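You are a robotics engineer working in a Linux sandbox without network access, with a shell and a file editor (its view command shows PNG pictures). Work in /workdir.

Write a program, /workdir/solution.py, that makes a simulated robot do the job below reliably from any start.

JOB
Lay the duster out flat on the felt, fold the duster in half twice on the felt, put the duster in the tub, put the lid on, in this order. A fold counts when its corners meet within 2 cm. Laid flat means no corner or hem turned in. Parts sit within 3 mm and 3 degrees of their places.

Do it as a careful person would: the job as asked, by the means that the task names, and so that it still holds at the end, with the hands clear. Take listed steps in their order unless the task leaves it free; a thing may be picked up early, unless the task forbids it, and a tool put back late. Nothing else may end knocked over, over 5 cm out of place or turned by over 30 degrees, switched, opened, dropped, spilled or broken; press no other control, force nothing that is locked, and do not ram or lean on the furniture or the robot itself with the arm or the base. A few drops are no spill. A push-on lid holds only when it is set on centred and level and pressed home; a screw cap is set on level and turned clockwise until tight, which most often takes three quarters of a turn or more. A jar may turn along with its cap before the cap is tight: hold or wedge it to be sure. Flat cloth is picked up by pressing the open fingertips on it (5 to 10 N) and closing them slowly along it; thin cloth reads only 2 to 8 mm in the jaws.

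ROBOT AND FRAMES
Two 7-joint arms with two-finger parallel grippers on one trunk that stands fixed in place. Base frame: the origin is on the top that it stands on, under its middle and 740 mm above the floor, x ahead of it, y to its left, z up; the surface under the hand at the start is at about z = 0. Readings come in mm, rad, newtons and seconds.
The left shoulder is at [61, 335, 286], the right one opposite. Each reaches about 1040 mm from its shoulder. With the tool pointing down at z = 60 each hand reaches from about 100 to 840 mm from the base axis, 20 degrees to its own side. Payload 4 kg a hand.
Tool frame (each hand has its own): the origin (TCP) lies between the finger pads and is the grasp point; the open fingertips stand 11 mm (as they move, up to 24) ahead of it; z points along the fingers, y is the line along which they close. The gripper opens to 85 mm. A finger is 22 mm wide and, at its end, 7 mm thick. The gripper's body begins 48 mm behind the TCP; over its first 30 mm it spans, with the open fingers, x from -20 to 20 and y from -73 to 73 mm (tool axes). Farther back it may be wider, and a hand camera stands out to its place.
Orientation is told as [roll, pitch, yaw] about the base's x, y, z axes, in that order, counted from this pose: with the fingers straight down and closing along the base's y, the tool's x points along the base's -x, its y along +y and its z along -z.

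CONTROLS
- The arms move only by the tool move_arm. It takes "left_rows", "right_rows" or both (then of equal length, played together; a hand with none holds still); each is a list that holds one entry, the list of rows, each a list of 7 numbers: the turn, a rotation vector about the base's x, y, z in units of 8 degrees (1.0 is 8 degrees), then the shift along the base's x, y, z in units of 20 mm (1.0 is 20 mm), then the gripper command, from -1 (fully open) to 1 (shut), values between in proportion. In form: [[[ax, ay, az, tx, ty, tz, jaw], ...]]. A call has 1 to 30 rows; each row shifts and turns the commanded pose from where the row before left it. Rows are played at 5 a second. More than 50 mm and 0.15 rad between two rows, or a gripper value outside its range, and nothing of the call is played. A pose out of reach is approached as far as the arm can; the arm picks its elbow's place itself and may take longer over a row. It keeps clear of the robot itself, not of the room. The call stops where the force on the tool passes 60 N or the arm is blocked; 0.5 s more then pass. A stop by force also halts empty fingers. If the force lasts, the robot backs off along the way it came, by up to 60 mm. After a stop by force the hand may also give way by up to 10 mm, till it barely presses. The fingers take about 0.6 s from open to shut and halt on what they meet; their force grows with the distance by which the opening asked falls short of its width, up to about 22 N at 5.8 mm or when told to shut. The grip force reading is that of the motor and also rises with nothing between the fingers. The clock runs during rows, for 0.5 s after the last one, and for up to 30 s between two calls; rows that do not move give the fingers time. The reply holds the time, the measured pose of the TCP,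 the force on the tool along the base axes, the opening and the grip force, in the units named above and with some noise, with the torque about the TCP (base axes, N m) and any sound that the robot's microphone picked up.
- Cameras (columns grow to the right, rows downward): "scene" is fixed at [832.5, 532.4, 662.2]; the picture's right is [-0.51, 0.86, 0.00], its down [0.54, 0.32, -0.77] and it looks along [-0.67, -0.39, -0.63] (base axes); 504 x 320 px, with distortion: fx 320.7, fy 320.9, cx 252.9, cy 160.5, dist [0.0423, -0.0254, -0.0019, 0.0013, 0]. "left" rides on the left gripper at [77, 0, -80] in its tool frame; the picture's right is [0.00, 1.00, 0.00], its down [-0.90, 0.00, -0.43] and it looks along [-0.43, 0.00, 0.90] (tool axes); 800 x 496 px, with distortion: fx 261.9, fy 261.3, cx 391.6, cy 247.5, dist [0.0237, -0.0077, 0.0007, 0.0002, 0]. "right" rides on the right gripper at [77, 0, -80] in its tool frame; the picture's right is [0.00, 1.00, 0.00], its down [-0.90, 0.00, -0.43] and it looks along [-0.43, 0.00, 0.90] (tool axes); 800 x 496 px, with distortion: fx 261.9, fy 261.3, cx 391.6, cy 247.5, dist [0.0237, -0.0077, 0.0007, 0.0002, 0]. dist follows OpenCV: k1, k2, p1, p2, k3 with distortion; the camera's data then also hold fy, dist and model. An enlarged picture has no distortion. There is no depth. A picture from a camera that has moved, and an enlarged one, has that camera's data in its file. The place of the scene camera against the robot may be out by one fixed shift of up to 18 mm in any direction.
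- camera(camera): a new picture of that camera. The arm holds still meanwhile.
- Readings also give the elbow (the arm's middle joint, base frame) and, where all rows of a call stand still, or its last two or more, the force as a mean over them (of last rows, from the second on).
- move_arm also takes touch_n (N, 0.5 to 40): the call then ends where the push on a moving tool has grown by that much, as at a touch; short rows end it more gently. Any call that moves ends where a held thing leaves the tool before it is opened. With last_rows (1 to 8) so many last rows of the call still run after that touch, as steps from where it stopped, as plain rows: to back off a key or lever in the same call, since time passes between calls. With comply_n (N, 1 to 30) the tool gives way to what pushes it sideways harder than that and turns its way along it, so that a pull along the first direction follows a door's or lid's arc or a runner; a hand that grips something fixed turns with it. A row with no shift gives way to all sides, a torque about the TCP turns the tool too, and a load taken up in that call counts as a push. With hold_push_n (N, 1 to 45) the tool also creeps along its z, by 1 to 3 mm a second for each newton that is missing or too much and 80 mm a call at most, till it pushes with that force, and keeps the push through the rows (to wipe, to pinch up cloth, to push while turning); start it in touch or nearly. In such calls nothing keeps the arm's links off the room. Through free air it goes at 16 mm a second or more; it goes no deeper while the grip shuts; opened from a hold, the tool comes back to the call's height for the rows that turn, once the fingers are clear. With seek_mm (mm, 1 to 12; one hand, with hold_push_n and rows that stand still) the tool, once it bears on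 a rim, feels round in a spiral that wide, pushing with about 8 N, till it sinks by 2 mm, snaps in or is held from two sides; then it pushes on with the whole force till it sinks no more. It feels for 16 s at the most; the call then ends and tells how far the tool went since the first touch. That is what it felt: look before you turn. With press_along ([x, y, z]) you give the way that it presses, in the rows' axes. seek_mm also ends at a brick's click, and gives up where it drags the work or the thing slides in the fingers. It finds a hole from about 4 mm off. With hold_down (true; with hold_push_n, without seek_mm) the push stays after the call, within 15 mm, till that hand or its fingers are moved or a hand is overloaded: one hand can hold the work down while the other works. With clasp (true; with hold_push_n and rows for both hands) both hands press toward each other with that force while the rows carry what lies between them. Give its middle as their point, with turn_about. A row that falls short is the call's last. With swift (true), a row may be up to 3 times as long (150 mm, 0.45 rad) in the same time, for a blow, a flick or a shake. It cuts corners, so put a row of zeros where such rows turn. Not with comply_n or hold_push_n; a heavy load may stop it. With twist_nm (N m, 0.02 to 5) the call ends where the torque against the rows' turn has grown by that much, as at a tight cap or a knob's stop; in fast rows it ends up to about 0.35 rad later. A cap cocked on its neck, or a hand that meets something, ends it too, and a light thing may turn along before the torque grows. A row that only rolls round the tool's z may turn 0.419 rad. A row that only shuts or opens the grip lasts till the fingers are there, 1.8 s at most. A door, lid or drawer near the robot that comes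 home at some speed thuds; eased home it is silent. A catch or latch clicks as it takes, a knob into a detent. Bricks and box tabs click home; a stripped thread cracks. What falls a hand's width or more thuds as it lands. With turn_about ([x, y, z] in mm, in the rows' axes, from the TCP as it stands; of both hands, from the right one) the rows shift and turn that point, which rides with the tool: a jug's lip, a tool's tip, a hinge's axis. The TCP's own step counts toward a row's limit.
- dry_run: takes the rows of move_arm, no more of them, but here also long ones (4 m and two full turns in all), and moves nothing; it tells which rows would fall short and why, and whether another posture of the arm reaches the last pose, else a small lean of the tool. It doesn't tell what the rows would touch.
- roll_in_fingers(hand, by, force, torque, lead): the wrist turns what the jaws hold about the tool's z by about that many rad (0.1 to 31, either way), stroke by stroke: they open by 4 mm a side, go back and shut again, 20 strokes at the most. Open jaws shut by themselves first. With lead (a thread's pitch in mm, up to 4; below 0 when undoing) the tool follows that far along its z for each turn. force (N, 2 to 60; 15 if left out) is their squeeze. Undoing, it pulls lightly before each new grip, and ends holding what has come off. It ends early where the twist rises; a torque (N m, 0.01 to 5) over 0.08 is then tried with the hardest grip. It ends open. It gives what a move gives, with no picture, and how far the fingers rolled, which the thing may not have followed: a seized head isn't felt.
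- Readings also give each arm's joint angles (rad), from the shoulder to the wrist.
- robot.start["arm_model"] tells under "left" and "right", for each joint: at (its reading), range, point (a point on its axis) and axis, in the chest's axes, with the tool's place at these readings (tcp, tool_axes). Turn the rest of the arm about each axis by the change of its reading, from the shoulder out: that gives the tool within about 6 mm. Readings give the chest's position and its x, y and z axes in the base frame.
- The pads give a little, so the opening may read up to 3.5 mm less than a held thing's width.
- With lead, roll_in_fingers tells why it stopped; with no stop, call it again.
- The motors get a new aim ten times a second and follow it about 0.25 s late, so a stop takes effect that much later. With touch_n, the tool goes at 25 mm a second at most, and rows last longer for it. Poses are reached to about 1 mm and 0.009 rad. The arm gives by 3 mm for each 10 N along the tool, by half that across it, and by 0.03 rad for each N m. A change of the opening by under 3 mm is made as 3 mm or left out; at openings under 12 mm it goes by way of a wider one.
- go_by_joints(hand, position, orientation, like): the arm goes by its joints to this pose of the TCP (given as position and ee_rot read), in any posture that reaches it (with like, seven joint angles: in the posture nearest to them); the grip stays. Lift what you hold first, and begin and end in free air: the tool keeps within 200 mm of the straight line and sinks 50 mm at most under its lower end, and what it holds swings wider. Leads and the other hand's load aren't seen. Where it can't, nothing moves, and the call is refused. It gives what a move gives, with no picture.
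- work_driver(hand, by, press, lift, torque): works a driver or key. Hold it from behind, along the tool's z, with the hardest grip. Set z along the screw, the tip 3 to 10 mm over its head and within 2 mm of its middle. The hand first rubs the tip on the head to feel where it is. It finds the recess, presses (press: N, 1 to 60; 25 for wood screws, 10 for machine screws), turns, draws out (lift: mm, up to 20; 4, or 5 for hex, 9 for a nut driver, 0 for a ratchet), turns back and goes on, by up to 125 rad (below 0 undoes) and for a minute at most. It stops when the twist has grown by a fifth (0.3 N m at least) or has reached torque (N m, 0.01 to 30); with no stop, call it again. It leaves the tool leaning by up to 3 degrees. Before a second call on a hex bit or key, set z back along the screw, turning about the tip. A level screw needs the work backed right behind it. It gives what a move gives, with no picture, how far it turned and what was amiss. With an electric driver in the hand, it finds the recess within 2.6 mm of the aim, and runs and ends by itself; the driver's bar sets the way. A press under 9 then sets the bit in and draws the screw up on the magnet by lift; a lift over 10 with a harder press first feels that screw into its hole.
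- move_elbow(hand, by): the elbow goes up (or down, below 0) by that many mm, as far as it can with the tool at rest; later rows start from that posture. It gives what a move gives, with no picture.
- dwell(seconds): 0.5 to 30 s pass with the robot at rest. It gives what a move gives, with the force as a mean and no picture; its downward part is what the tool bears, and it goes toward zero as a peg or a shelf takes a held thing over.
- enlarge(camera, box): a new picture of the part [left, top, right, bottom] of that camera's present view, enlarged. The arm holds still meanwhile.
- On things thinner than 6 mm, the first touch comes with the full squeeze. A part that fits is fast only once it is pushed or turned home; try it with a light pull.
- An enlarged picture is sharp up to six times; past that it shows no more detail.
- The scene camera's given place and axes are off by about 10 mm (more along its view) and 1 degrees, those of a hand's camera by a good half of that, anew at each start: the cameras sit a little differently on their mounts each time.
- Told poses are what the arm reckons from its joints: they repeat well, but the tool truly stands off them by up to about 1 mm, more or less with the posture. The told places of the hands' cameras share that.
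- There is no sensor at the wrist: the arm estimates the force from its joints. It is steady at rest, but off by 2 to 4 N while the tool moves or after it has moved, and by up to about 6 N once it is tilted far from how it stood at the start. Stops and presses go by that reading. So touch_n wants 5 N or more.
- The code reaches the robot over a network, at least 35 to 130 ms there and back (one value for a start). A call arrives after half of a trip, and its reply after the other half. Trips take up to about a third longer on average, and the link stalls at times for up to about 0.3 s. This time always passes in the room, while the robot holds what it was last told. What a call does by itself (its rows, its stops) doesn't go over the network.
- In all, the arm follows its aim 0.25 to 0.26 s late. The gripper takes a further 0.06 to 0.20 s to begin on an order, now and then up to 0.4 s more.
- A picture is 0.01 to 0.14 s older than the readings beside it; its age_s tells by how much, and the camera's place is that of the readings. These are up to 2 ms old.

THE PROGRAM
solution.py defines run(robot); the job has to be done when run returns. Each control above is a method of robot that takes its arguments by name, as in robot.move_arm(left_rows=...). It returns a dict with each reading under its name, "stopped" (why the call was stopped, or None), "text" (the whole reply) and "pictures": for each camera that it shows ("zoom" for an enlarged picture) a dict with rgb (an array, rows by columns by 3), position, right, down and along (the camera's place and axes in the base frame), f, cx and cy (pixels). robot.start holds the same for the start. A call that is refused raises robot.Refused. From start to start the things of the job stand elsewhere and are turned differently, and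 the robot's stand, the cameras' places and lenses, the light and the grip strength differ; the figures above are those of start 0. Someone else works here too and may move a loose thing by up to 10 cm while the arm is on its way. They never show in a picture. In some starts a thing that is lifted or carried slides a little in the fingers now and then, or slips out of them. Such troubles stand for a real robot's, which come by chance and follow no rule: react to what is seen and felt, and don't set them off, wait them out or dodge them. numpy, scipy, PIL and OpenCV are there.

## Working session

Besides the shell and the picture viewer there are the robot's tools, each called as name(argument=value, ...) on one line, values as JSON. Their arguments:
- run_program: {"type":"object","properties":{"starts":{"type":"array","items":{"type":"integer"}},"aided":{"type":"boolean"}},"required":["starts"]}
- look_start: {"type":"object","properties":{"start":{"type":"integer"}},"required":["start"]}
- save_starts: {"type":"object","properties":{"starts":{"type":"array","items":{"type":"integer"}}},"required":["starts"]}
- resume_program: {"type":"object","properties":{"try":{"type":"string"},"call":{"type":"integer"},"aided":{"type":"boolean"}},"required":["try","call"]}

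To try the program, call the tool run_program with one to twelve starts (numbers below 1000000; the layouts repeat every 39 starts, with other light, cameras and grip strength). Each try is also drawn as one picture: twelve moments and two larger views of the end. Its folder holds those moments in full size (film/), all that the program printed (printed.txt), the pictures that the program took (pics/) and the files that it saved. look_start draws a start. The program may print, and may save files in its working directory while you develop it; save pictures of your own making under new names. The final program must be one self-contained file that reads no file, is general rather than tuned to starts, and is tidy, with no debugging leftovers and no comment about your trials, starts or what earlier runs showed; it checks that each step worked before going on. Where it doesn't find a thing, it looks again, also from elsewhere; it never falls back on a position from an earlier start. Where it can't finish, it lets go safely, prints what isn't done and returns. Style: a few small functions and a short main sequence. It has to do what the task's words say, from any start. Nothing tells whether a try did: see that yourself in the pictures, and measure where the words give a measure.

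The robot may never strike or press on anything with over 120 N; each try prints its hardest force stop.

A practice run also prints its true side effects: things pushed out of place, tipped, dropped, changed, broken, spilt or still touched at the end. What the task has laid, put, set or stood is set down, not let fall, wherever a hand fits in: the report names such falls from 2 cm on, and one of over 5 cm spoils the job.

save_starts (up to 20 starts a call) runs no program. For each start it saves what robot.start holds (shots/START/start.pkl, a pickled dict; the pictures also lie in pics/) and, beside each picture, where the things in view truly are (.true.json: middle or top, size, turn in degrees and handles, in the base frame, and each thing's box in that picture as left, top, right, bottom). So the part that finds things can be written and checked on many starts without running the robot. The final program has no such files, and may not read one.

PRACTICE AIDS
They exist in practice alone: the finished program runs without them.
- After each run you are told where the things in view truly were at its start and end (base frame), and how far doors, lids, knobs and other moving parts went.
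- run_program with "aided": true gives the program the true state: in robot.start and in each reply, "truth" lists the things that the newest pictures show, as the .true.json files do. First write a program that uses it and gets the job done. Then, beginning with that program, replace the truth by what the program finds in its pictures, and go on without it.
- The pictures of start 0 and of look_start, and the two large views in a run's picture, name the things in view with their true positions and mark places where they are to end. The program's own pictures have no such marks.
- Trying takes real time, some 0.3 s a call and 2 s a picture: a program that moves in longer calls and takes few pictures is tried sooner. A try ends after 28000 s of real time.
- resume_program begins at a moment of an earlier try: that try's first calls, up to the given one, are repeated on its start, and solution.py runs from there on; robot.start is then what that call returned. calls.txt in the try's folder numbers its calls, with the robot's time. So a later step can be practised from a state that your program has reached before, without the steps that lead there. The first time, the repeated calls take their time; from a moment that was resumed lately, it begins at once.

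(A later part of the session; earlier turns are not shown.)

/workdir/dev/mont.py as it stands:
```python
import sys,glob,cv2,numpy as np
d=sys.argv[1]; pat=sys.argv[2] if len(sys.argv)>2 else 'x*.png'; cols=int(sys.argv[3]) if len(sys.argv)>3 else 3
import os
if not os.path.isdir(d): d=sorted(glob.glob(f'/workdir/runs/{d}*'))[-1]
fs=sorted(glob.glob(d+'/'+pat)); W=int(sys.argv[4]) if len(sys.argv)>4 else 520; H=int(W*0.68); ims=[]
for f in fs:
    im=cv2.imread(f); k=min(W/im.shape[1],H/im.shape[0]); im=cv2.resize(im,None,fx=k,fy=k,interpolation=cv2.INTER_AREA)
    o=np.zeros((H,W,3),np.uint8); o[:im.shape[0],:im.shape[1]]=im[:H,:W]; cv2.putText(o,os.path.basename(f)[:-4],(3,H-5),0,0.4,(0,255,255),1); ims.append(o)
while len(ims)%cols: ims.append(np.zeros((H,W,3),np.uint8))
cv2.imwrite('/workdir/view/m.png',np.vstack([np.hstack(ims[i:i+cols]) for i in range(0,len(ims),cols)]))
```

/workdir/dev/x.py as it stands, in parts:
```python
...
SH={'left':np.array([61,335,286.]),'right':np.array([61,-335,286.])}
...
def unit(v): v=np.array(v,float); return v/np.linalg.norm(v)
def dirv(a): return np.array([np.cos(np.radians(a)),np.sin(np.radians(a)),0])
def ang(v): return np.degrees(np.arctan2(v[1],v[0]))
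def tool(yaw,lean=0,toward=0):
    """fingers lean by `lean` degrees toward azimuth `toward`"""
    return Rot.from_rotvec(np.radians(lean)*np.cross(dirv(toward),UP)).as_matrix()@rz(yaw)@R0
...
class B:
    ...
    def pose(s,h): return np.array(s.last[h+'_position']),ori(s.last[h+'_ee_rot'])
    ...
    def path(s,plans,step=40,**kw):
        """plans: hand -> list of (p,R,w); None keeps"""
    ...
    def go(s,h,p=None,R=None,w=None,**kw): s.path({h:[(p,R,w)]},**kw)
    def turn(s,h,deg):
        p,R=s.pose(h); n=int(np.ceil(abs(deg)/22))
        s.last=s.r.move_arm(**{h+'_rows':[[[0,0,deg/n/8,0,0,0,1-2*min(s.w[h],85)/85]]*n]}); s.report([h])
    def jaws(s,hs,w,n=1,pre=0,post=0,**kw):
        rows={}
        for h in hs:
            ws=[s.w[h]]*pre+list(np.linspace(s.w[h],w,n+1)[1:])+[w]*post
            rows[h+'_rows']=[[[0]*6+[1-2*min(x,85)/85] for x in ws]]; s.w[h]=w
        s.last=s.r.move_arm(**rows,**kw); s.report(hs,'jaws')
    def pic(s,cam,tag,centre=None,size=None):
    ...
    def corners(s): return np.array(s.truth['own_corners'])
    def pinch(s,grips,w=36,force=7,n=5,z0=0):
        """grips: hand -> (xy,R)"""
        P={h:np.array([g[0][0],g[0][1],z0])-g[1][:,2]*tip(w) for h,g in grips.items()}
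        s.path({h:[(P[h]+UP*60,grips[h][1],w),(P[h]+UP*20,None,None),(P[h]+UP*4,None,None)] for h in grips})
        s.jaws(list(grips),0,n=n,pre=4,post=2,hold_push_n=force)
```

resume_program(try="004_start2", call=14, aided=true)

```text
start 2: the program ran to its end; ended at 45 s after 17 calls; force stops 0; side effects: duster is still touched; picture: runs/005_start2/film.png
truly, at the start (base frame, mm): duster middle [199.0, 77.0, 17.0], its own corners [[311.0, 62.0, 5.0], [261.0, -10.0, 6.0], [125.0, 131.0, 1.0], [252.0, 153.0, 4.0]], 29% lying open; felt top [474.0, 276.0, 0.0], turned 45.0 degrees; duster tub top [768.0, 477.0, 4.0], turned 46.0 degrees; tub middle [768.0, 477.0, 25.0], turned 46.0 degrees; tub lid middle [545.0, 630.0, 17.0], turned -54.0 degrees
truly, at the end (base frame, mm): duster middle [335.0, 95.0, 281.0], its own corners [[357.0, 61.0, 97.0], [327.0, 139.0, 182.0], [381.0, 101.0, 455.0], [360.0, 46.0, 250.0]], 12% lying open; felt top [474.0, 276.0, 0.0], turned 45.0 degrees; duster tub top [768.0, 477.0, 4.0], turned 46.0 degrees; tub middle [768.0, 477.0, 25.0], turned 46.0 degrees; tub lid middle [545.0, 630.0, 17.0], turned -54.0 degrees
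s corners [[554.0, 268.0, 8.0], [468.0, 171.0, 1.0], [311.0, 232.0, 3.0], [457.0, 280.0, 1.0]] open 0.25 top 77.0 sides [129.8 168.4 153.7  98. ]
[4 t=26.8]   r [329.6, 199.7, 150.5] F[0.7, -1.3, 1.5] w35.6 j7 2.011
[6 t=28.7]   r [329.2, 199.9, 150.1] F[-0.3, -0.1, 1.3] w35.6 j7 1.016
[9 t=30.2]   r [322.1, 231.9, 26.2] F[0.6, 0.2, 0.4] w35.6 j7 0.997
[17 t=33.3] jaws  r [323.0, 232.8, 24.9] F[1.7, 0.2, 6.1] w1.5 j7 0.988
pinch corners [[553.0, 269.0, 7.0], [468.0, 171.0, 1.0], [322.0, 232.0, 0.0], [456.0, 281.0, 1.0]] open 0.25 top 73.0 sides [129.9 158.2 142.7  97.9]
[25 t=35.1]   r [319.4, 230.8, 116.2] F[-0.5, 0.2, 0.8] w1.5 j7 0.932
held corners [[542.0, 270.0, 34.0], [469.0, 170.0, 1.0], [292.0, 235.0, 72.0], [416.0, 301.0, 1.0]] open 0.26 top 112.0 sides [128.1 201.5 157.4 133.9]
[38 t=38.1]   r [330.2, 28.8, 480.3] F[-0.9, 1.1, -0.4] w1.5 j7 1.026
hang corners [[312.0, 28.0, 108.0], [263.0, -33.0, 200.0], [322.0, 55.0, 462.0], [359.0, 41.0, 256.0]] open 0.11 top 480.0 sides [120.8 282.6 209.8 155.8]
[45 t=39.9]   r [330.2, 29.9, 479.8] F[-0.2, -0.1, 1.9] w1.5 j7 0.168
hang corners [[356.0, 9.0, 107.0], [283.0, 59.0, 195.0], [346.0, 53.0, 470.0], [368.0, -3.0, 260.0]] open 0.12 top 480.0 sides [124.8 282.2 218.4 153.9]
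[52 t=41.7]   r [330.9, 29.4, 479.8] F[-0.1, -0.2, 0.5] w1.5 j7 -0.71
hang corners [[327.0, 4.0, 106.0], [318.0, 90.0, 196.0], [358.0, 31.0, 469.0], [330.0, -20.0, 260.0]] open 0.13 top 481.0 sides [124.8 282.2 216.9 155.9]
[63 t=44.4]   r [353.4, 96.8, 469.6] F[-0.4, 0.3, 0.9] w1.5 j7 -1.155
lay corners [[358.0, 64.0, 97.0], [325.0, 142.0, 183.0], [381.0, 101.0, 455.0], [360.0, 47.0, 249.0]] open 0.12 top 470.0 sides [120.7 280.7 214.  153. ]
```

```bash
cd /workdir; python3 dev/mont.py 005 'x*.png' 4 480
```

```text
(no output)
```

View /workdir/view/m.png

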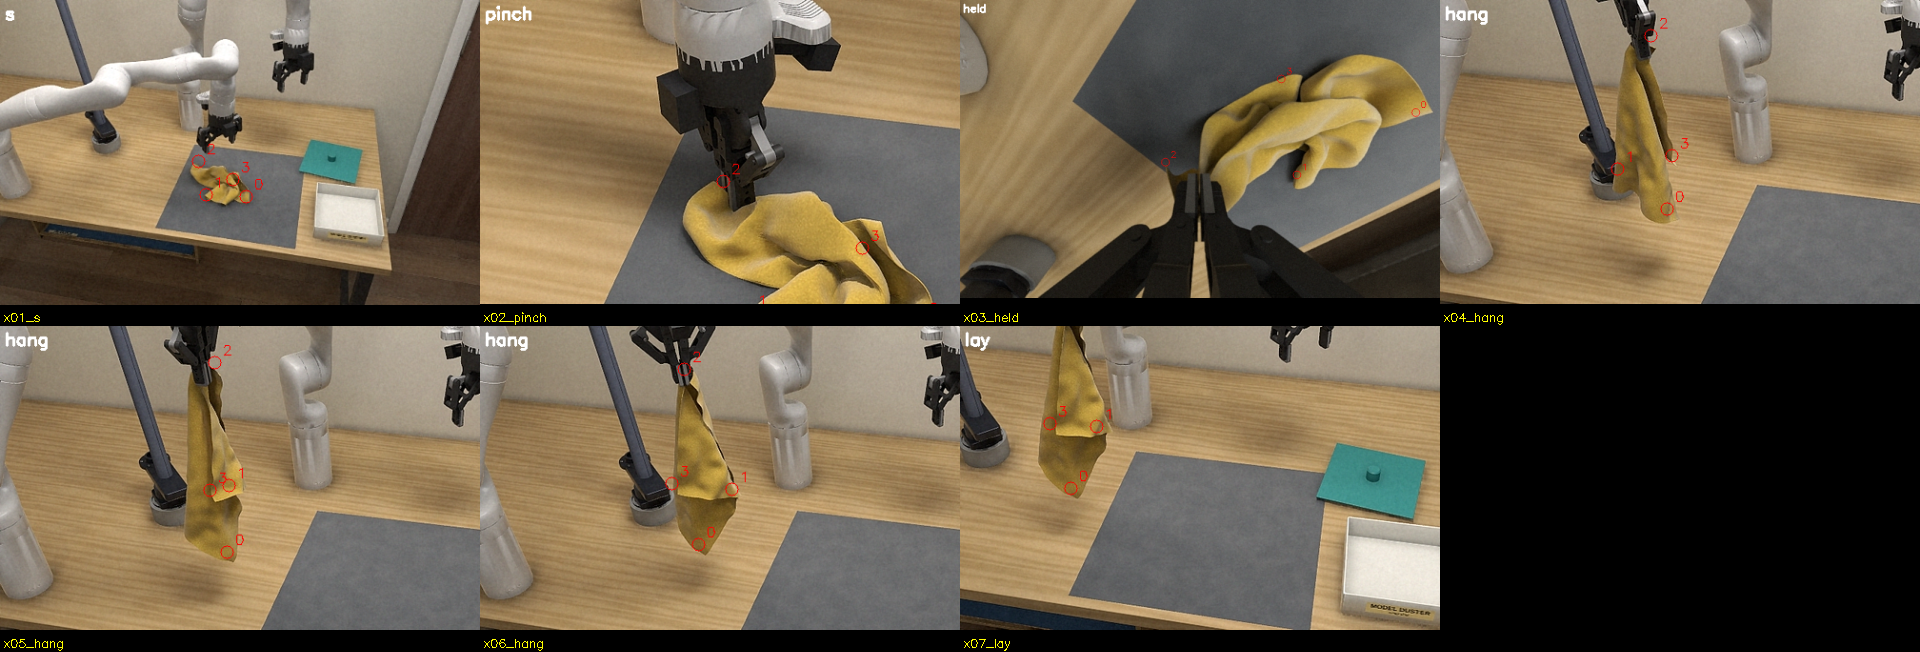

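```bash
cd /workdir; cat >> dev/x.py <<'E'
def reach(h,p,yaw,lim=700,low=290):
    """tool with least lean that reaches p"""
    p=np.array(p,float); az=ang(p-SH[h])
    for l in sorted(range(-70,81,2),key=abs):
        R=tool(yaw,l,az); d=np.linalg.norm(p-309*R[:,2]-SH[h])
        if low<d<lim: return R
def wp(h,p,yaw,w=None): return (p,reach(h,p,yaw),w)
def j7yaw(b,h): 
    p,R=b.pose(h); az=ang(p-SH[h]); y=ang(-R[:,0]); return az-((az-y)%360)
def yaw_to(b,h,y):
    p,R=b.pose(h); az=ang(p-SH[h]); d=az-((az-y)%360)-j7yaw(b,h)
    if abs(d)>5: b.turn(h,d)
def top(b,tag,c=(460,262),h='left',yaw=-180):
    c=np.array([*c,0.]); p=c+UP*350+dirv(yaw)*10
    b.go(h,[*b.pose(h)[0][:2],max(b.pose(h)[0][2],200)]); yaw_to(b,h,yaw); b.path({h:[wp(h,p,yaw,85)]})
    return b.pic(h,tag,c,480)
E
cat > solution.py <<'E'
import sys; sys.path.insert(0,'/workdir/dev')
from x import *
def run(robot):
    b=B(robot)
    b.go('left',[250,620,350])
    y=j7yaw(b,'right')
    b.path({'right':[wp('right',p,y) for p in ([450,250,450],[560,390,430],[560,390,385],[530,360,300],[440,260,150],[340,140,40])]})
    b.pic('scene','lay',[470,270,50],450)
    b.jaws(['right'],50,post=2)
    b.path({'right':[([330,130,120],None,None),([330,-100,250],None,None)]})
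    top(b,'top')
    C=b.corners(); T=C[0]; d=unit((C[2]-T)*[1,1,0]); 
    yaw=ang(d)+90
    if (ang(T-SH['left'])-yaw)%360<70 or (ang(T-SH['left'])-yaw)%360>290: yaw+=180
    yaw_to(b,'left',yaw)
    c=(T+d*14)[:2]
    b.pinch({'left':(c,tool(yaw))})
    b.pic('scene','pinch',[*c,30],200)
    b.go('left',[c[0],c[1],120],step=25)
    b.pic('left','held')
    b.path({'left':[wp('left',p,yaw) for p in ([460,270,300],[400,200,480])]})
    b.pic('scene','hang',[400,200,250],560)
    b.path({'left':[wp('left',p,yaw) for p in ([350,150,450],[350,150,410],[380,180,320],[480,280,150],[600,400,40])]})
    b.pic('scene','lay',[470,270,50],450)
    b.jaws(['left'],50,post=2)
    top(b,'top')
E
```

```text
(no output)
```

resume_program(try="005_start2", call=30, aided=true)

```text
start 2: the program ran to its end; ended at 94 s after 27 calls; force stops 0; side effects: none; picture: runs/006_start2/film.png
truly, at the start (base frame, mm): duster middle [199.0, 77.0, 17.0], its own corners [[311.0, 62.0, 5.0], [261.0, -10.0, 6.0], [125.0, 131.0, 1.0], [252.0, 153.0, 4.0]], 29% lying open; felt top [474.0, 276.0, 0.0], turned 45.0 degrees; duster tub top [768.0, 477.0, 4.0], turned 46.0 degrees; tub middle [768.0, 477.0, 25.0], turned 46.0 degrees; tub lid middle [545.0, 630.0, 17.0], turned -54.0 degrees
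truly, at the end (base frame, mm): duster middle [471.0, 263.0, 8.0], its own corners [[606.0, 406.0, 5.0], [471.0, 278.0, 1.0], [410.0, 66.0, 1.0], [362.0, 307.0, 14.0]], 46% lying open; felt top [474.0, 276.0, 0.0], turned 45.0 degrees; duster tub top [768.0, 477.0, 4.0], turned 46.0 degrees; tub middle [768.0, 477.0, 25.0], turned 46.0 degrees; tub lid middle [545.0, 630.0, 17.0], turned -54.0 degrees
[7 t=47.0]   l [251.2, 619.8, 350.0] F[0.8, -2.4, -1.1] w85.1 j7 -2.065
[33 t=53.3]   r [339.3, 139.6, 40.0] F[-0.3, -0.2, 0.6] w1.5 j7 -1.286
lay corners [[561.0, 366.0, 1.0], [508.0, 294.0, 1.0], [277.0, 156.0, 10.0], [488.0, 235.0, 7.0]] open 0.3 top 34.0 sides [ 89.4 269.2 225.3 150.1]
[42 t=55.5] jaws  r [339.4, 140.0, 39.9] F[-0.2, -0.4, 0.4] w50.4 j7 -1.286
[47 t=58.3]   r [330.1, -100.5, 250.7] F[-0.2, -0.7, 0.6] w50.4 j7 -0.901
[48 t=59.9]   l [249.8, 619.7, 349.8] F[0.9, -2.1, -0.8] w85.1 j7 -2.063
[52 t=63.5]   l [249.9, 620.2, 350.5] F[0.3, -1.3, 0.4] w85.1 j7 0.764
[56 t=67.1]   l [449.6, 262.3, 349.9] F[0.0, -1.5, -1.5] w85.1 j7 -0.531
top corners [[561.0, 366.0, 1.0], [508.0, 294.0, 1.0], [277.0, 150.0, 6.0], [488.0, 235.0, 7.0]] open 0.31 top 30.0 sides [ 89.4 272.3 227.5 150.1]
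[61 t=69.8]   l [449.5, 261.2, 350.9] F[-0.1, -0.4, 1.3] w85.1 j7 0.194
[64 t=72.5]   l [550.2, 356.4, 26.1] F[0.3, -0.5, 1.2] w35.6 j7 0.152
[77 t=76.5] jaws  l [550.1, 356.3, 25.7] F[0.8, -1.5, 5.6] w1.5 j7 0.147
pinch corners [[551.0, 355.0, 0.0], [513.0, 296.0, 1.0], [282.0, 154.0, 4.0], [497.0, 239.0, 7.0]] open 0.31 top 32.0 sides [ 70.2 271.2 231.2 128.1]
[83 t=78.2]   l [549.3, 358.0, 117.8] F[0.8, -1.0, -0.3] w1.5 j7 0.244
held corners [[551.0, 356.0, 92.0], [527.0, 307.0, 1.0], [295.0, 167.0, 3.0], [510.0, 258.0, 5.0]] open 0.28 top 101.0 sides [106.1 271.  233.5 137.3]
[98 t=81.4]   l [399.3, 199.9, 479.9] F[-0.1, 0.5, 0.6] w1.5 j7 0.134
hang corners [[401.0, 198.0, 455.0], [432.0, 203.0, 181.0], [354.0, 137.0, 71.0], [293.0, 194.0, 217.0]] open 0.1 top 463.0 sides [275.8 150.1 168.2 261.4]
[115 t=85.8]   l [601.7, 400.2, 40.2] F[-1.0, -1.3, 0.5] w1.5 j7 0.37
lay corners [[603.0, 398.0, 14.0], [471.0, 278.0, 1.0], [410.0, 66.0, 1.0], [362.0, 308.0, 14.0]] open 0.45 top 29.0 sides [178.9 220.6 247.1 257.3]
[120 t=87.7] jaws  l [601.1, 400.0, 40.1] F[-1.3, -1.0, 0.7] w50.4 j7 0.367
[123 t=89.9]   l [600.9, 400.0, 199.7] F[-0.1, -0.4, 1.1] w50.4 j7 0.504
[125 t=91.2]   l [601.4, 400.6, 200.0] F[0.6, -0.6, 0.4] w50.4 j7 -0.066
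[128 t=94.1]   l [450.2, 261.4, 350.4] F[-0.2, 0.7, 0.2] w85.1 j7 -0.283
top corners [[606.0, 406.0, 5.0], [471.0, 278.0, 1.0], [410.0, 66.0, 1.0], [362.0, 307.0, 14.0]] open 0.46 top 29.0 sides [186.1 220.6 246.1 263.5]
```

```bash
cd /workdir; python3 dev/mont.py 006 'x*.png' 4 480; tail -3 runs/005*/calls.txt
```

```text
29 41.8 s enlarge
30 44.4 s move_arm
31 44.6 s enlarge
```

View /workdir/view/m.png

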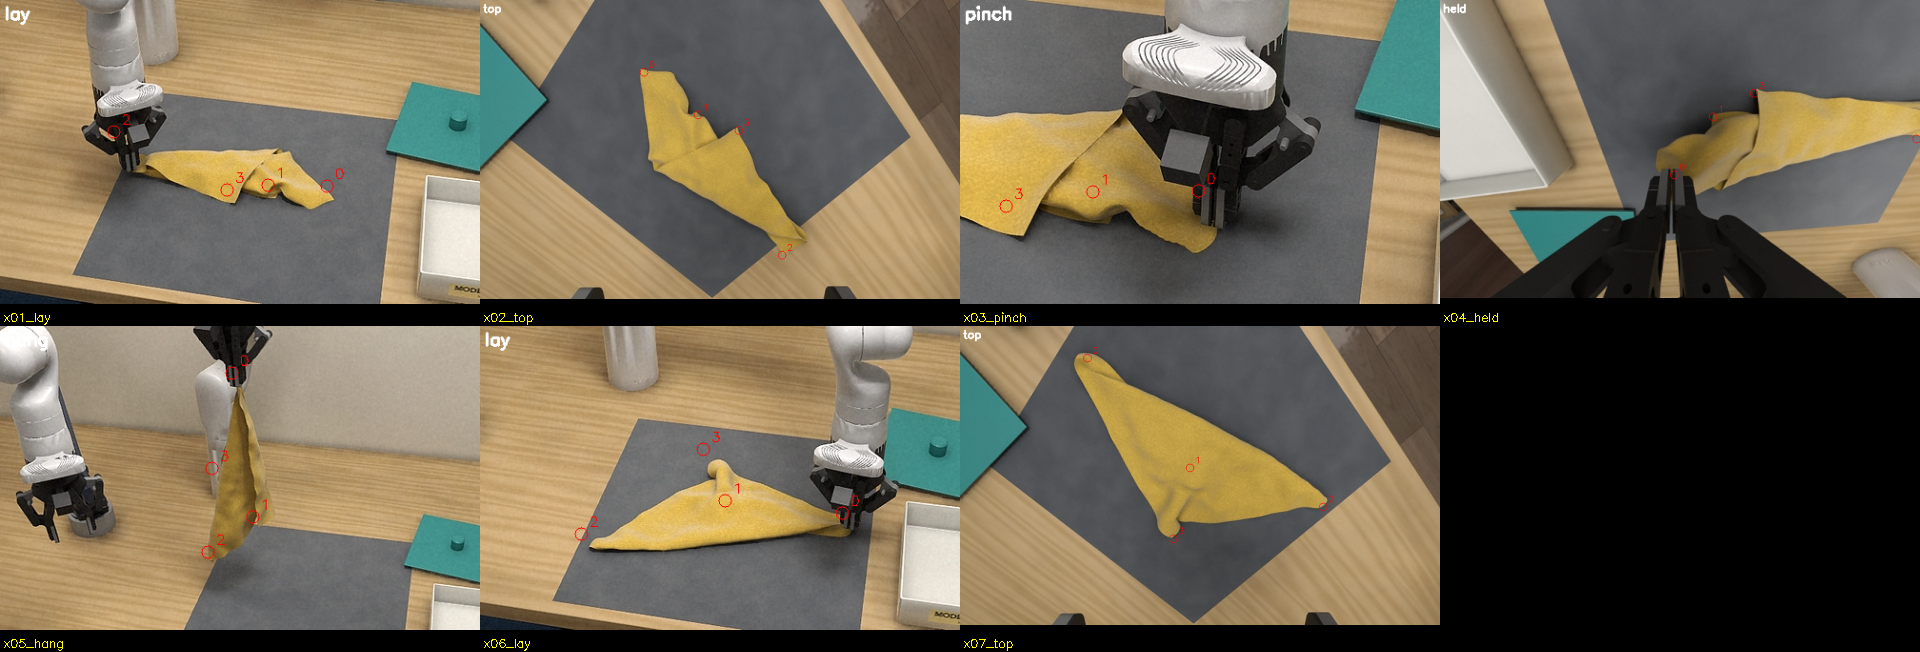

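```bash
cd /workdir; tail -2 runs/006*/calls.txt; cat >> dev/x.py <<'E'
def pick_yaw(h,p,yaw,mid=180):
    az=ang(np.array([p[0],p[1],0])-SH[h]); return min((az-((az-y)%360) for y in (yaw,yaw+180)),key=lambda y:abs(az-y-mid))
E
cat > solution.py <<'E'
import sys; sys.path.insert(0,'/workdir/dev')
from x import *
def run(robot):
    b=B(robot)
    b.pic('scene','s')
    C=b.corners(); u=dirv(45); v=dirv(135); c=np.array([455,257,0.])
    dr=dirv(90); dl=dirv(-20)
    pr=C[2]+dr*14; pl=C[3]+dl*14
    yr=pick_yaw('right',pr,ang(dr)+90); yl=pick_yaw('left',pl,ang(dl)+90)
    print(yr,yl)
    b.go('left',[*pl[:2],200]); yaw_to(b,'left',yl)
    yaw_to(b,'right',yr); b.go('right',[*pr[:2],200])
    b.pinch({'left':(pl,tool(yl)),'right':(pr,tool(yr))})
    b.pic('scene','pinch',[400,200,50],400)
    b.path({'left':[([*pl[:2],200],None,None)],'right':[([*pr[:2],200],None,None)]})
    b.pic('scene','lift',[400,200,150],500)
    # inward directions: right has the other on its left
    m=np.array([430,180,380.])
    e=dirv(90); W=270
    yr2=yr+(45-90); yl2=yl+(-45+20)
    b.path({'left':[wp('left',m+e*W/2,yl2)],'right':[wp('right',m-e*W/2,yr2)]})
    b.pic('scene','hang',m-UP*150,560)
    for W in (280,290):
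        b.path({'left':[wp('left',m+e*W/2,yl2)],'right':[wp('right',m-e*W/2,yr2)]})
        b.pic('scene','hang%d'%W,m-UP*150,560)
    W=280
    pts=[c+u*170+UP*350,c+u*170+UP*310,c+u*140+UP*270,c+u*20+UP*140,c-u*100+UP*55,c-u*140+UP*30]
    b.path({'left':[wp('left',p+v*W/2,yl2+45) for p in pts[:3]],'right':[wp('right',p-v*W/2,yr2+45) for p in pts[:3]]})
    b.pic('scene','lay',c+UP*100,560)
    b.path({'left':[wp('left',p+v*W/2,yl2+45) for p in pts[3:]],'right':[wp('right',p-v*W/2,yr2+45) for p in pts[3:]]})
    b.pic('scene','lay',c+UP*20,450)
    b.jaws(['left','right'],40,post=2)
    b.path({h:[(b.pose(h)[0]+UP*150,None,None)] for h in SH})
    b.go('right',[330,-100,250])
    top(b,'top')
E
```

```text
56 94.2 s camera
57 94.4 s enlarge
```

resume_program(try="006_start2", call=55, aided=true)

```text
start 2: the program crashed; ended at 129 s after 26 calls; force stops 0; side effects: none; picture: runs/007_start2/film.png
truly, at the start (base frame, mm): duster middle [199.0, 77.0, 17.0], its own corners [[311.0, 62.0, 5.0], [261.0, -10.0, 6.0], [125.0, 131.0, 1.0], [252.0, 153.0, 4.0]], 29% lying open; felt top [474.0, 276.0, 0.0], turned 45.0 degrees; duster tub top [768.0, 477.0, 4.0], turned 46.0 degrees; tub middle [768.0, 477.0, 25.0], turned 46.0 degrees; tub lid middle [545.0, 630.0, 17.0], turned -54.0 degrees
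truly, at the end (base frame, mm): duster middle [591.0, 190.0, 10.0], its own corners [[621.0, 218.0, 1.0], [634.0, 187.0, 1.0], [452.0, 55.0, 1.0], [597.0, 281.0, 1.0]], 28% lying open; felt top [474.0, 276.0, 0.0], turned 45.0 degrees; duster tub top [768.0, 477.0, 4.0], turned 46.0 degrees; tub middle [768.0, 477.0, 25.0], turned 46.0 degrees; tub lid middle [545.0, 630.0, 17.0], turned -54.0 degrees
09.0, 42.0, 109.0], [427.0, 44.0, 357.0], [457.0, 80.0, 100.0]] open 0.11 top 370.0 sides [137.6 248.7 261.2 103.9]
[60 t=116.5]   l [430.2, 324.2, 378.9] F[0.8, -1.9, -0.7] w0.0 j7 -0.733 r [429.9, 35.2, 379.3] F[0.0, 0.8, 0.7] w2.0 j7 -1.534
hang290 corners [[488.0, 74.0, 1.0], [402.0, 28.0, 108.0], [426.0, 38.0, 357.0], [439.0, 73.0, 98.0]] open 0.11 top 369.0 sides [144.8 250.4 261.7 108.7]
[71 t=119.9]   l [454.4, 455.7, 270.2] F[2.4, 0.9, 1.6] w0.0 j7 -1.073 r [652.3, 256.8, 270.4] F[0.5, -0.3, 2.3] w2.0 j7 -0.798
lay corners [[656.0, 272.0, 1.0], [672.0, 260.0, 7.0], [658.0, 267.0, 248.0], [649.0, 328.0, 20.0]] open 0.12 top 269.0 sides [ 20.9 241.5 236.2  59.5]
[87 t=123.0]   l [256.6, 256.9, 29.8] F[2.1, -0.6, 1.9] w0.0 j7 -1.492 r [455.7, 59.3, 30.8] F[-0.5, -0.6, 1.6] w2.0 j7 -0.82
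lay corners [[621.0, 218.0, 1.0], [634.0, 187.0, 1.0], [452.0, 59.0, 7.0], [597.0, 280.0, 2.0]] open 0.28 top 30.0 sides [ 33.6 222.6 264.4  66.5]
[91 t=124.8] jaws  l [256.8, 257.2, 30.2] F[2.3, -0.8, 1.8] w40.0 j7 -1.489 r [455.9, 59.4, 30.0] F[-1.4, -0.3, 0.6] w40.0 j7 -0.82
[93 t=126.4]   l [257.0, 258.0, 180.6] F[0.9, -1.7, 1.2] w40.0 j7 -1.792 r [455.3, 59.7, 180.5] F[-0.7, -0.1, 1.9] w40.0 j7 -0.808
[95 t=128.3]   r [329.9, -100.6, 249.2] F[-0.2, -0.1, 0.2] w40.0 j7 -0.717
[96 t=129.2]   l [256.9, 257.4, 200.4] F[0.9, -1.3, -0.7] w40.0 j7 -1.827
Traceback (most recent call last):
  File "solution.py", line 35, in run
    top(b,'top')
    ~~~^^^^^^^^^
  File "/workdir/dev/x.py", line 96, in top
    b.go(h,[*b.pose(h)[0][:2],max(b.pose(h)[0][2],200)]); yaw_to(b,h,yaw); b.path({h:[wp(h,p,yaw,85)]})
                                                          ~~~~~~^^^^^^^^^
  File "/workdir/dev/x.py", line 93, in yaw_to
    if abs(d)>5: b.turn(h,d)
                 ~~~~~~^^^^^
  File "/workdir/dev/x.py", line 49, in turn
    s.last=s.r.move_arm(**{h+'_rows':[[[0,0,deg/n/8,0,0,0,1-2*min(s.w[h],85)/85]]*n]}); s.report([h])
           ~~~~~~~~~~~~^^^^^^^^^^^^^^^^^^^^^^^^^^^^^^^^^^^^^^^^^^^^^^^^^^^^^^^^^^^^^^^
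Refused: row 1 steps farther than a row can; nothing moved
```

```bash
cd /workdir; python3 dev/mont.py 007 'x*.png' 4 480; tail -3 runs/007*/calls.txt
```

```text
78 126.4 s move_arm
79 128.3 s move_arm
80 129.2 s move_arm
```

View /workdir/view/m.png

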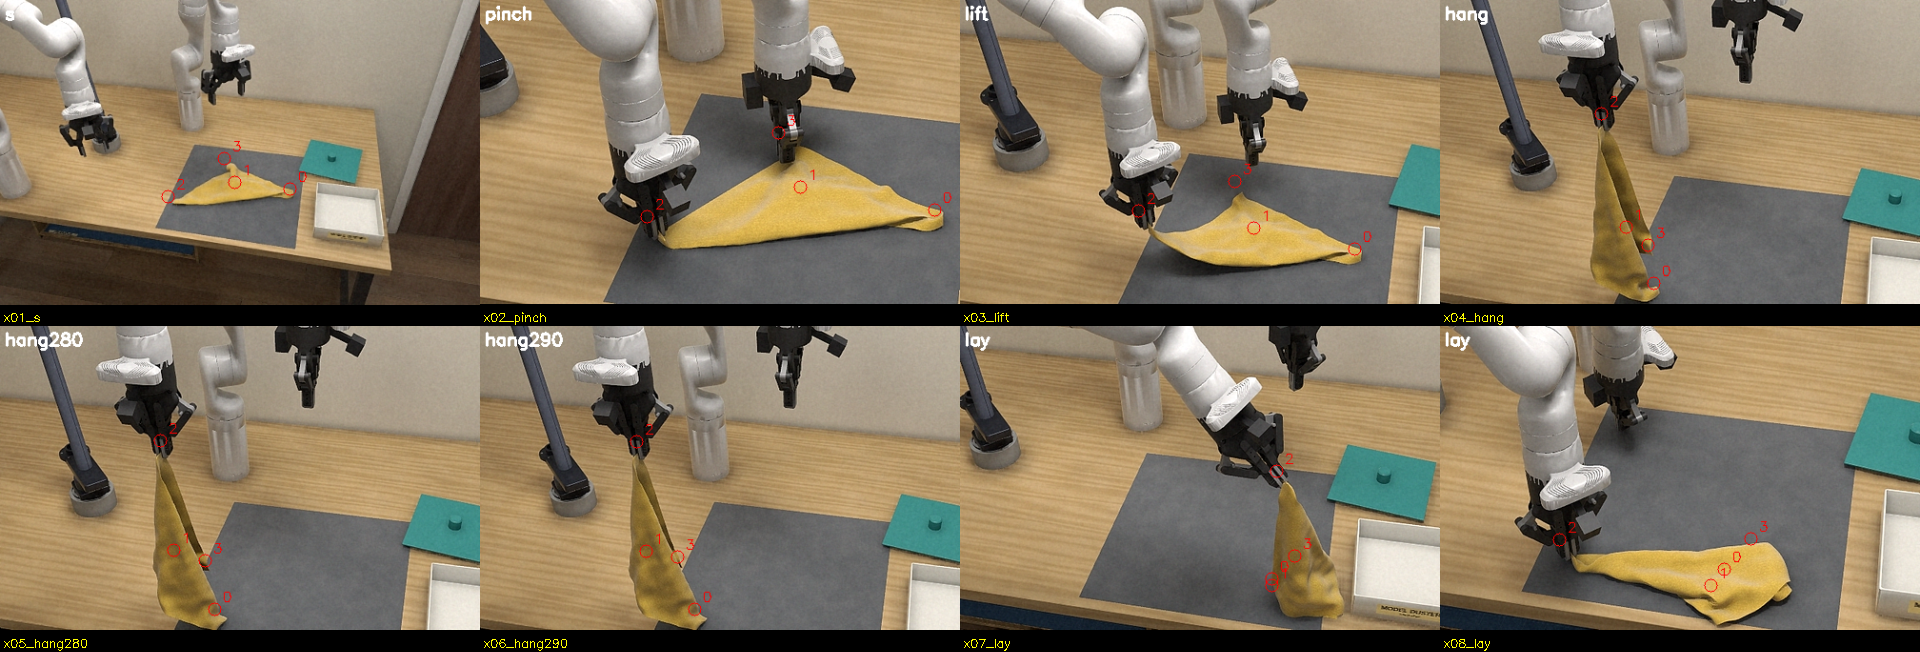

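```bash
cd /workdir; head -16 runs/007*/printed.txt | cut -c1-250; sed -n 55,66p runs/007*/calls.txt
```

```text
s corners [[606.0, 406.0, 5.0], [471.0, 278.0, 1.0], [410.0, 66.0, 1.0], [362.0, 307.0, 14.0]] open 0.46 top 29.0 sides [186.1 220.6 246.1 263.5]
-180.0 -109.99999999999999
[2 t=95.9]   l [374.8, 302.4, 199.9] F[0.1, 0.5, 1.3] w85.1 j7 -0.194
[4 t=97.6]   l [374.7, 302.7, 200.8] F[0.3, -0.7, 1.6] w85.1 j7 -1.215
[5 t=98.5]   r [329.9, -100.5, 250.8] F[0.5, -0.4, 1.2] w50.4 j7 -0.726
[6 t=100.4]   r [411.5, 80.3, 199.6] F[0.0, 0.8, 1.2] w50.4 j7 -0.916
[9 t=102.3]   l [375.1, 302.4, 26.3] F[-0.2, -1.2, 2.1] w35.6 j7 -0.922 r [409.6, 79.6, 27.2] F[1.2, -0.6, 1.0] w36.3 j7 -0.929
[38 t=110.7] jaws  l [377.1, 301.5, 25.8] F[1.5, -1.4, 7.1] w8.4 j7 -0.916 r [409.7, 83.1, 25.6] F[-0.6, 1.8, 6.4] w2.0 j7 -0.925
pinch corners [[607.0, 396.0, 5.0], [470.0, 279.0, 1.0], [406.0, 83.0, 3.0], [379.0, 303.0, 22.0]] open 0.46 top 24.0 sides [180.2 206.2 222.5 246.8]
[47 t=112.3]  stopped in row 3 (left hand): the held thing left the tool; the commanded pose is now the  l [373.6, 302.6, 111.4] F[0.9, -1.3, 0.1] w0.0 j7 -1.056 r [409.3, 77.8, 110.1] F[0.9, 0.0, 1.0] w2.0 j7 -0.909
lift corners [[604.0, 370.0, 2.0], [464.0, 258.0, 1.0], [405.0, 78.0, 88.0], [351.0, 292.0, 13.0]] open 0.46 top 100.0 sides [179.3 208.4 233.1 265. ]
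[54 t=114.5]   l [430.3, 314.8, 380.5] F[0.5, 0.6, -1.6] w0.0 j7 -0.77 r [429.6, 44.2, 380.5] F[-0.5, -0.2, -0.9] w2.0 j7 -1.536
hang corners [[487.0, 73.0, 1.0], [428.0, 57.0, 109.0], [426.0, 47.0, 358.0], [493.0, 69.0, 108.0]] open 0.1 top 370.0 sides [124.1 249.2 259.8 107.2]
[57 t=115.5]   l [430.1, 320.8, 380.4] F[0.6, -0.7, -0.8] w0.0 j7 -0.752 r [430.6, 40.3, 380.2] F[-0.4, 1.1, 0.7] w2.0 j7 -1.536
hang280 corners [[488.0, 74.0, 1.0], [409.0, 42.0, 109.0], [427.0, 44.0, 357.0], [457.0, 80.0, 100.0]] open 0.11 top 370.0 sides [137.6 248.7 261.2 103.9]
[60 t=116.5]   l [430.2, 324.2, 378.9] F[0.8, -1.9, -0.7] w0.0 j7 -0.733 r [429.9, 35.2, 379.3] F[0.0, 0.8, 0.7] w2.0 j7 -1.534
55 94.1 s move_arm
56 94.2 s camera
57 95.9 s move_arm
58 97.6 s move_arm
59 98.5 s move_arm
60 100.4 s move_arm
61 102.3 s move_arm
62 110.7 s move_arm
63 110.9 s camera
64 111.1 s enlarge
65 112.3 s move_arm
66 112.4 s enlarge
```

```bash
cd /workdir; python3 - <<'E'
s=open('dev/x.py').read()
s=s.replace("n=int(np.ceil(abs(deg)/22))","n=int(np.ceil(abs(deg)/(22 if R[2,2]<-0.9999 else 8)))")
open('dev/x.py','w').write(s)
s=open('solution.py').read()
s=s.replace("pr=C[2]+dr*14; pl=C[3]+dl*14","pr=C[2]+dr*16; pl=C[3]+dl*20")
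s=s.replace("""    b.go('left',[*pl[:2],200]); yaw_to(b,'left',yl)
    yaw_to(b,'right',yr); b.go('right',[*pr[:2],200])
""","")
s=s.replace("(pr,tool(yr))})","(pr,tool(yr))},w=54,n=3)")
open('solution.py','w').write(s)
E
```

```text
(no output)
```

resume_program(try="007_start2", call=60, aided=true)

```text
start 2: the program ran to its end; ended at 136 s after 25 calls; force stops 0; side effects: none; picture: runs/008_start2/film.png
truly, at the start (base frame, mm): duster middle [199.0, 77.0, 17.0], its own corners [[311.0, 62.0, 5.0], [261.0, -10.0, 6.0], [125.0, 131.0, 1.0], [252.0, 153.0, 4.0]], 29% lying open; felt top [474.0, 276.0, 0.0], turned 45.0 degrees; duster tub top [768.0, 477.0, 4.0], turned 46.0 degrees; tub middle [768.0, 477.0, 25.0], turned 46.0 degrees; tub lid middle [545.0, 630.0, 17.0], turned -54.0 degrees
truly, at the end (base frame, mm): duster middle [606.0, 124.0, -17.0], its own corners [[683.0, 193.0, -154.0], [578.0, 189.0, 1.0], [437.0, 56.0, 1.0], [610.0, 230.0, 1.0]], 34% lying open; felt top [474.0, 276.0, 0.0], turned 45.0 degrees; duster tub top [768.0, 477.0, 4.0], turned 46.0 degrees; tub middle [768.0, 477.0, 25.0], turned 46.0 degrees; tub lid middle [545.0, 630.0, 17.0], turned -54.0 degrees
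.  230. ]
[35 t=112.7]   l [378.9, 299.3, 197.7] F[1.1, -5.2, -1.0] w2.0 j7 -1.182 r [408.0, 80.2, 195.8] F[-0.9, 4.2, 0.9] w2.4 j7 -0.902
lift corners [[517.0, 361.0, 1.0], [432.0, 191.0, 1.0], [405.0, 80.0, 180.0], [383.0, 309.0, 187.0]] open 0.32 top 199.0 sides [190.1 212.3 230.2 235.1]
[42 t=114.8]   l [429.6, 308.9, 378.8] F[1.4, -14.3, -1.7] w2.9 j7 -0.775 r [428.8, 50.3, 379.9] F[-0.6, 12.6, 1.3] w2.0 j7 -1.532
hang corners [[437.0, 285.0, 88.0], [396.0, 22.0, 127.0], [425.0, 53.0, 364.0], [417.0, 296.0, 358.0]] open 0.14 top 379.0 sides [269.  240.8 243.2 271. ]
[45 t=115.9]  stopped in row 1 (left hand): the held thing left the tool; the commanded pose is now the  l [430.3, 327.9, 381.1] F[0.6, -1.5, 0.5] w0.0 j7 -0.749 r [432.9, 33.1, 380.4] F[-0.6, 0.2, -0.4] w2.0 j7 -1.546
hang280 corners [[488.0, -148.0, 28.0], [407.0, 39.0, 127.0], [430.0, 35.0, 364.0], [390.0, -17.0, 128.0]] open 0.18 top 379.0 sides [226.6 238.1 244.9 191.7]
[50 t=116.9]   l [430.1, 324.3, 379.9] F[0.0, 1.4, -0.3] w0.0 j7 -0.735 r [429.9, 35.1, 379.4] F[0.2, -0.8, 0.7] w2.0 j7 -1.532
hang290 corners [[485.0, -41.0, -11.0], [382.0, 92.0, 140.0], [427.0, 38.0, 363.0], [387.0, 85.0, 127.0]] open 0.1 top 378.0 sides [226.1 233.8 243.9 211. ]
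[63 t=121.0]   l [454.4, 456.2, 270.2] F[1.2, 0.3, 0.5] w0.0 j7 -1.068 r [652.6, 257.0, 269.3] F[0.3, 0.0, 1.6] w2.0 j7 -0.81
lay corners [[785.0, 277.0, -70.0], [639.0, 289.0, 25.0], [657.0, 264.0, 254.0], [641.0, 278.0, 18.0]] open 0.11 top 273.0 sides [174.6 231.1 237.  168.8]
[76 t=124.1]   l [256.3, 256.9, 29.8] F[1.0, 0.6, 1.8] w0.0 j7 -1.51 r [455.5, 59.0, 31.4] F[0.1, -0.2, 1.0] w2.0 j7 -0.824
lay corners [[684.0, 192.0, -154.0], [578.0, 189.0, 1.0], [452.0, 58.0, 13.0], [610.0, 230.0, 1.0]] open 0.33 top 28.0 sides [187.8 182.2 233.9 175.9]
[82 t=125.9] jaws  l [256.6, 257.2, 30.0] F[1.0, 0.6, 1.9] w40.0 j7 -1.506 r [455.3, 58.8, 30.0] F[0.5, 0.0, 0.7] w40.0 j7 -0.824
[85 t=127.4]   l [256.7, 257.4, 180.4] F[0.0, -1.4, -1.0] w40.0 j7 -1.805 r [455.5, 59.0, 180.9] F[0.8, 1.0, 0.8] w40.0 j7 -0.81
[87 t=129.2]   r [329.4, -100.3, 249.8] F[-0.6, 0.6, 1.1] w40.0 j7 -0.721
[88 t=130.1]   l [256.7, 257.2, 200.4] F[-0.5, -1.6, -0.9] w40.0 j7 -1.836
[91 t=133.2]   l [257.2, 256.7, 200.2] F[1.2, 1.1, -0.6] w40.0 j7 -0.946
[93 t=135.5]   l [449.8, 263.4, 349.8] F[0.0, 1.0, 0.6] w85.1 j7 -0.023
top corners [[683.0, 193.0, -154.0], [578.0, 189.0, 1.0], [437.0, 56.0, 1.0], [610.0, 230.0, 1.0]] open 0.34 top 16.0 sides [187.3 193.8 245.4 175.3]
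```

```bash
cd /workdir; python3 dev/mont.py 008 'x*.png' 4 480; tail -3 runs/008*/calls.txt; head -12 runs/008*/printed.txt | cut -c1-220
```

```text
83 135.5 s move_arm
84 135.7 s camera
85 135.8 s enlarge
s corners [[606.0, 406.0, 5.0], [471.0, 278.0, 1.0], [410.0, 66.0, 1.0], [362.0, 307.0, 14.0]] open 0.46 top 29.0 sides [186.1 220.6 246.1 263.5]
-180.0 -110.00000000000001
[4 t=102.5]   l [379.8, 299.9, 23.4] F[1.1, -1.4, 1.0] w54.3 j7 -0.929 r [409.6, 82.2, 23.4] F[-0.4, 0.3, 0.5] w54.3 j7 -0.937
[26 t=110.7] jaws  l [382.5, 299.3, 25.4] F[2.6, -3.2, 7.3] w2.0 j7 -0.918 r [410.0, 85.3, 25.6] F[-1.2, 2.9, 6.7] w2.0 j7 -0.929
pinch corners [[601.0, 391.0, 4.0], [464.0, 273.0, 1.0], [407.0, 85.0, 10.0], [386.0, 310.0, 14.0]] open 0.45 top 27.0 sides [180.8 196.7 226.  230. ]
[35 t=112.7]   l [378.9, 299.3, 197.7] F[1.1, -5.2, -1.0] w2.0 j7 -1.182 r [408.0, 80.2, 195.8] F[-0.9, 4.2, 0.9] w2.4 j7 -0.902
lift corners [[517.0, 361.0, 1.0], [432.0, 191.0, 1.0], [405.0, 80.0, 180.0], [383.0, 309.0, 187.0]] open 0.32 top 199.0 sides [190.1 212.3 230.2 235.1]
[42 t=114.8]   l [429.6, 308.9, 378.8] F[1.4, -14.3, -1.7] w2.9 j7 -0.775 r [428.8, 50.3, 379.9] F[-0.6, 12.6, 1.3] w2.0 j7 -1.532
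hang corners [[437.0, 285.0, 88.0], [396.0, 22.0, 127.0], [425.0, 53.0, 364.0], [417.0, 296.0, 358.0]] open 0.14 top 379.0 sides [269.  240.8 243.2 271. ]
[45 t=115.9]  stopped in row 1 (left hand): the held thing left the tool; the commanded pose is now the  l [430.3, 327.9, 381.1] F[0.6, -1.5, 0.5] w0.0 j7 -0.749 r [432.9, 33.1, 380.4] F[-0.6, 0.2, -0.4] w2.0 j7 -1.546
hang280 corners [[488.0, -148.0, 28.0], [407.0, 39.0, 127.0], [430.0, 35.0, 364.0], [390.0, -17.0, 128.0]] open 0.18 top 379.0 sides [226.6 238.1 244.9 191.7]
[50 t=116.9]   l [430.1, 324.3, 379.9] F[0.0, 1.4, -0.3] w0.0 j7 -0.735 r [429.9, 35.1, 379.4] F[0.2, -0.8, 0.7] w2.0 j7 -1.532
```

View /workdir/view/m.png

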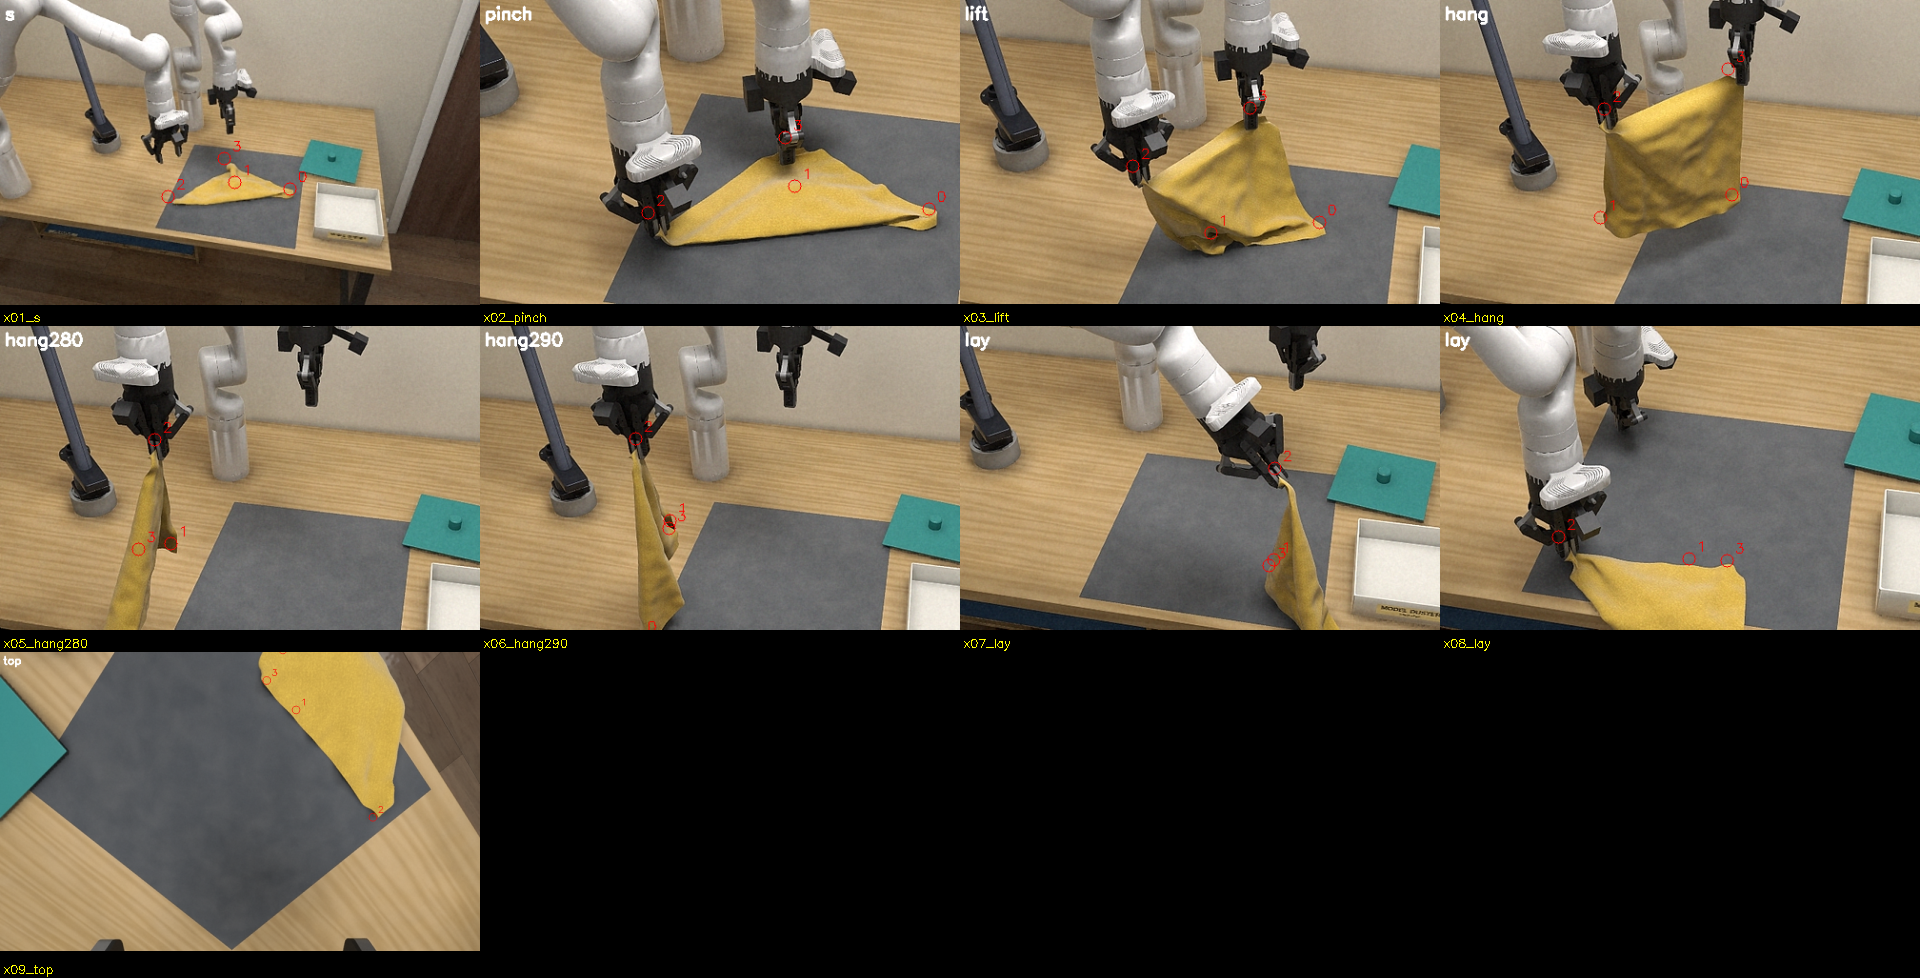

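```bash
cd /workdir; sed -n 61,68p runs/008*/calls.txt; cat > solution.py <<'E'
import sys; sys.path.insert(0,'/workdir/dev')
from x import *
def run(robot):
    b=B(robot)
    u=dirv(45); v=dirv(135); c=np.array([455,257,0.])
    yr,yl=-180,-110
    m=np.array([430,180,380.])
    e=dirv(90); W=210
    yr2=yr+(45-90); yl2=yl+(-45+20)
    b.path({'left':[wp('left',m+e*W/2,yl2)],'right':[wp('right',m-e*W/2,yr2)]})
    b.pic('scene','hang',m-UP*150,500)
    W=290
    b.path({'left':[wp('left',m+e*W/2,yl2)],'right':[wp('right',m-e*W/2,yr2)]},step=4,touch_n=5)
    W=np.linalg.norm(b.pose('left')[0]-b.pose('right')[0]); print(W)
    b.pic('scene','hang',m-UP*150,500)
    b.pic('left','l'); b.pic('right','r')
    W-=10
    pts=[c+u*170+UP*350,c+u*170+UP*310,c+u*140+UP*260,c+u*20+UP*140,c-u*90+UP*55,c-u*125+UP*32]
    b.path({'left':[wp('left',p+v*W/2,yl2+45) for p in pts[:3]],'right':[wp('right',p-v*W/2,yr2+45) for p in pts[:3]]})
    b.pic('scene','lay',c+UP*100,560)
    b.path({'left':[wp('left',p+v*W/2,yl2+45) for p in pts[3:]],'right':[wp('right',p-v*W/2,yr2+45) for p in pts[3:]]})
    b.pic('scene','lay',c+UP*20,450)
    b.jaws(['left','right'],50,post=2)
    b.path({h:[(b.pose(h)[0]+UP*150,None,None)] for h in SH})
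    b.go('right',[330,-100,250])
    top(b,'top')
E
```

```text
61 100.6 s camera
62 102.5 s move_arm
63 110.7 s move_arm
64 110.9 s camera
65 111.1 s enlarge
66 112.7 s move_arm
67 112.9 s enlarge
68 114.8 s move_arm
```

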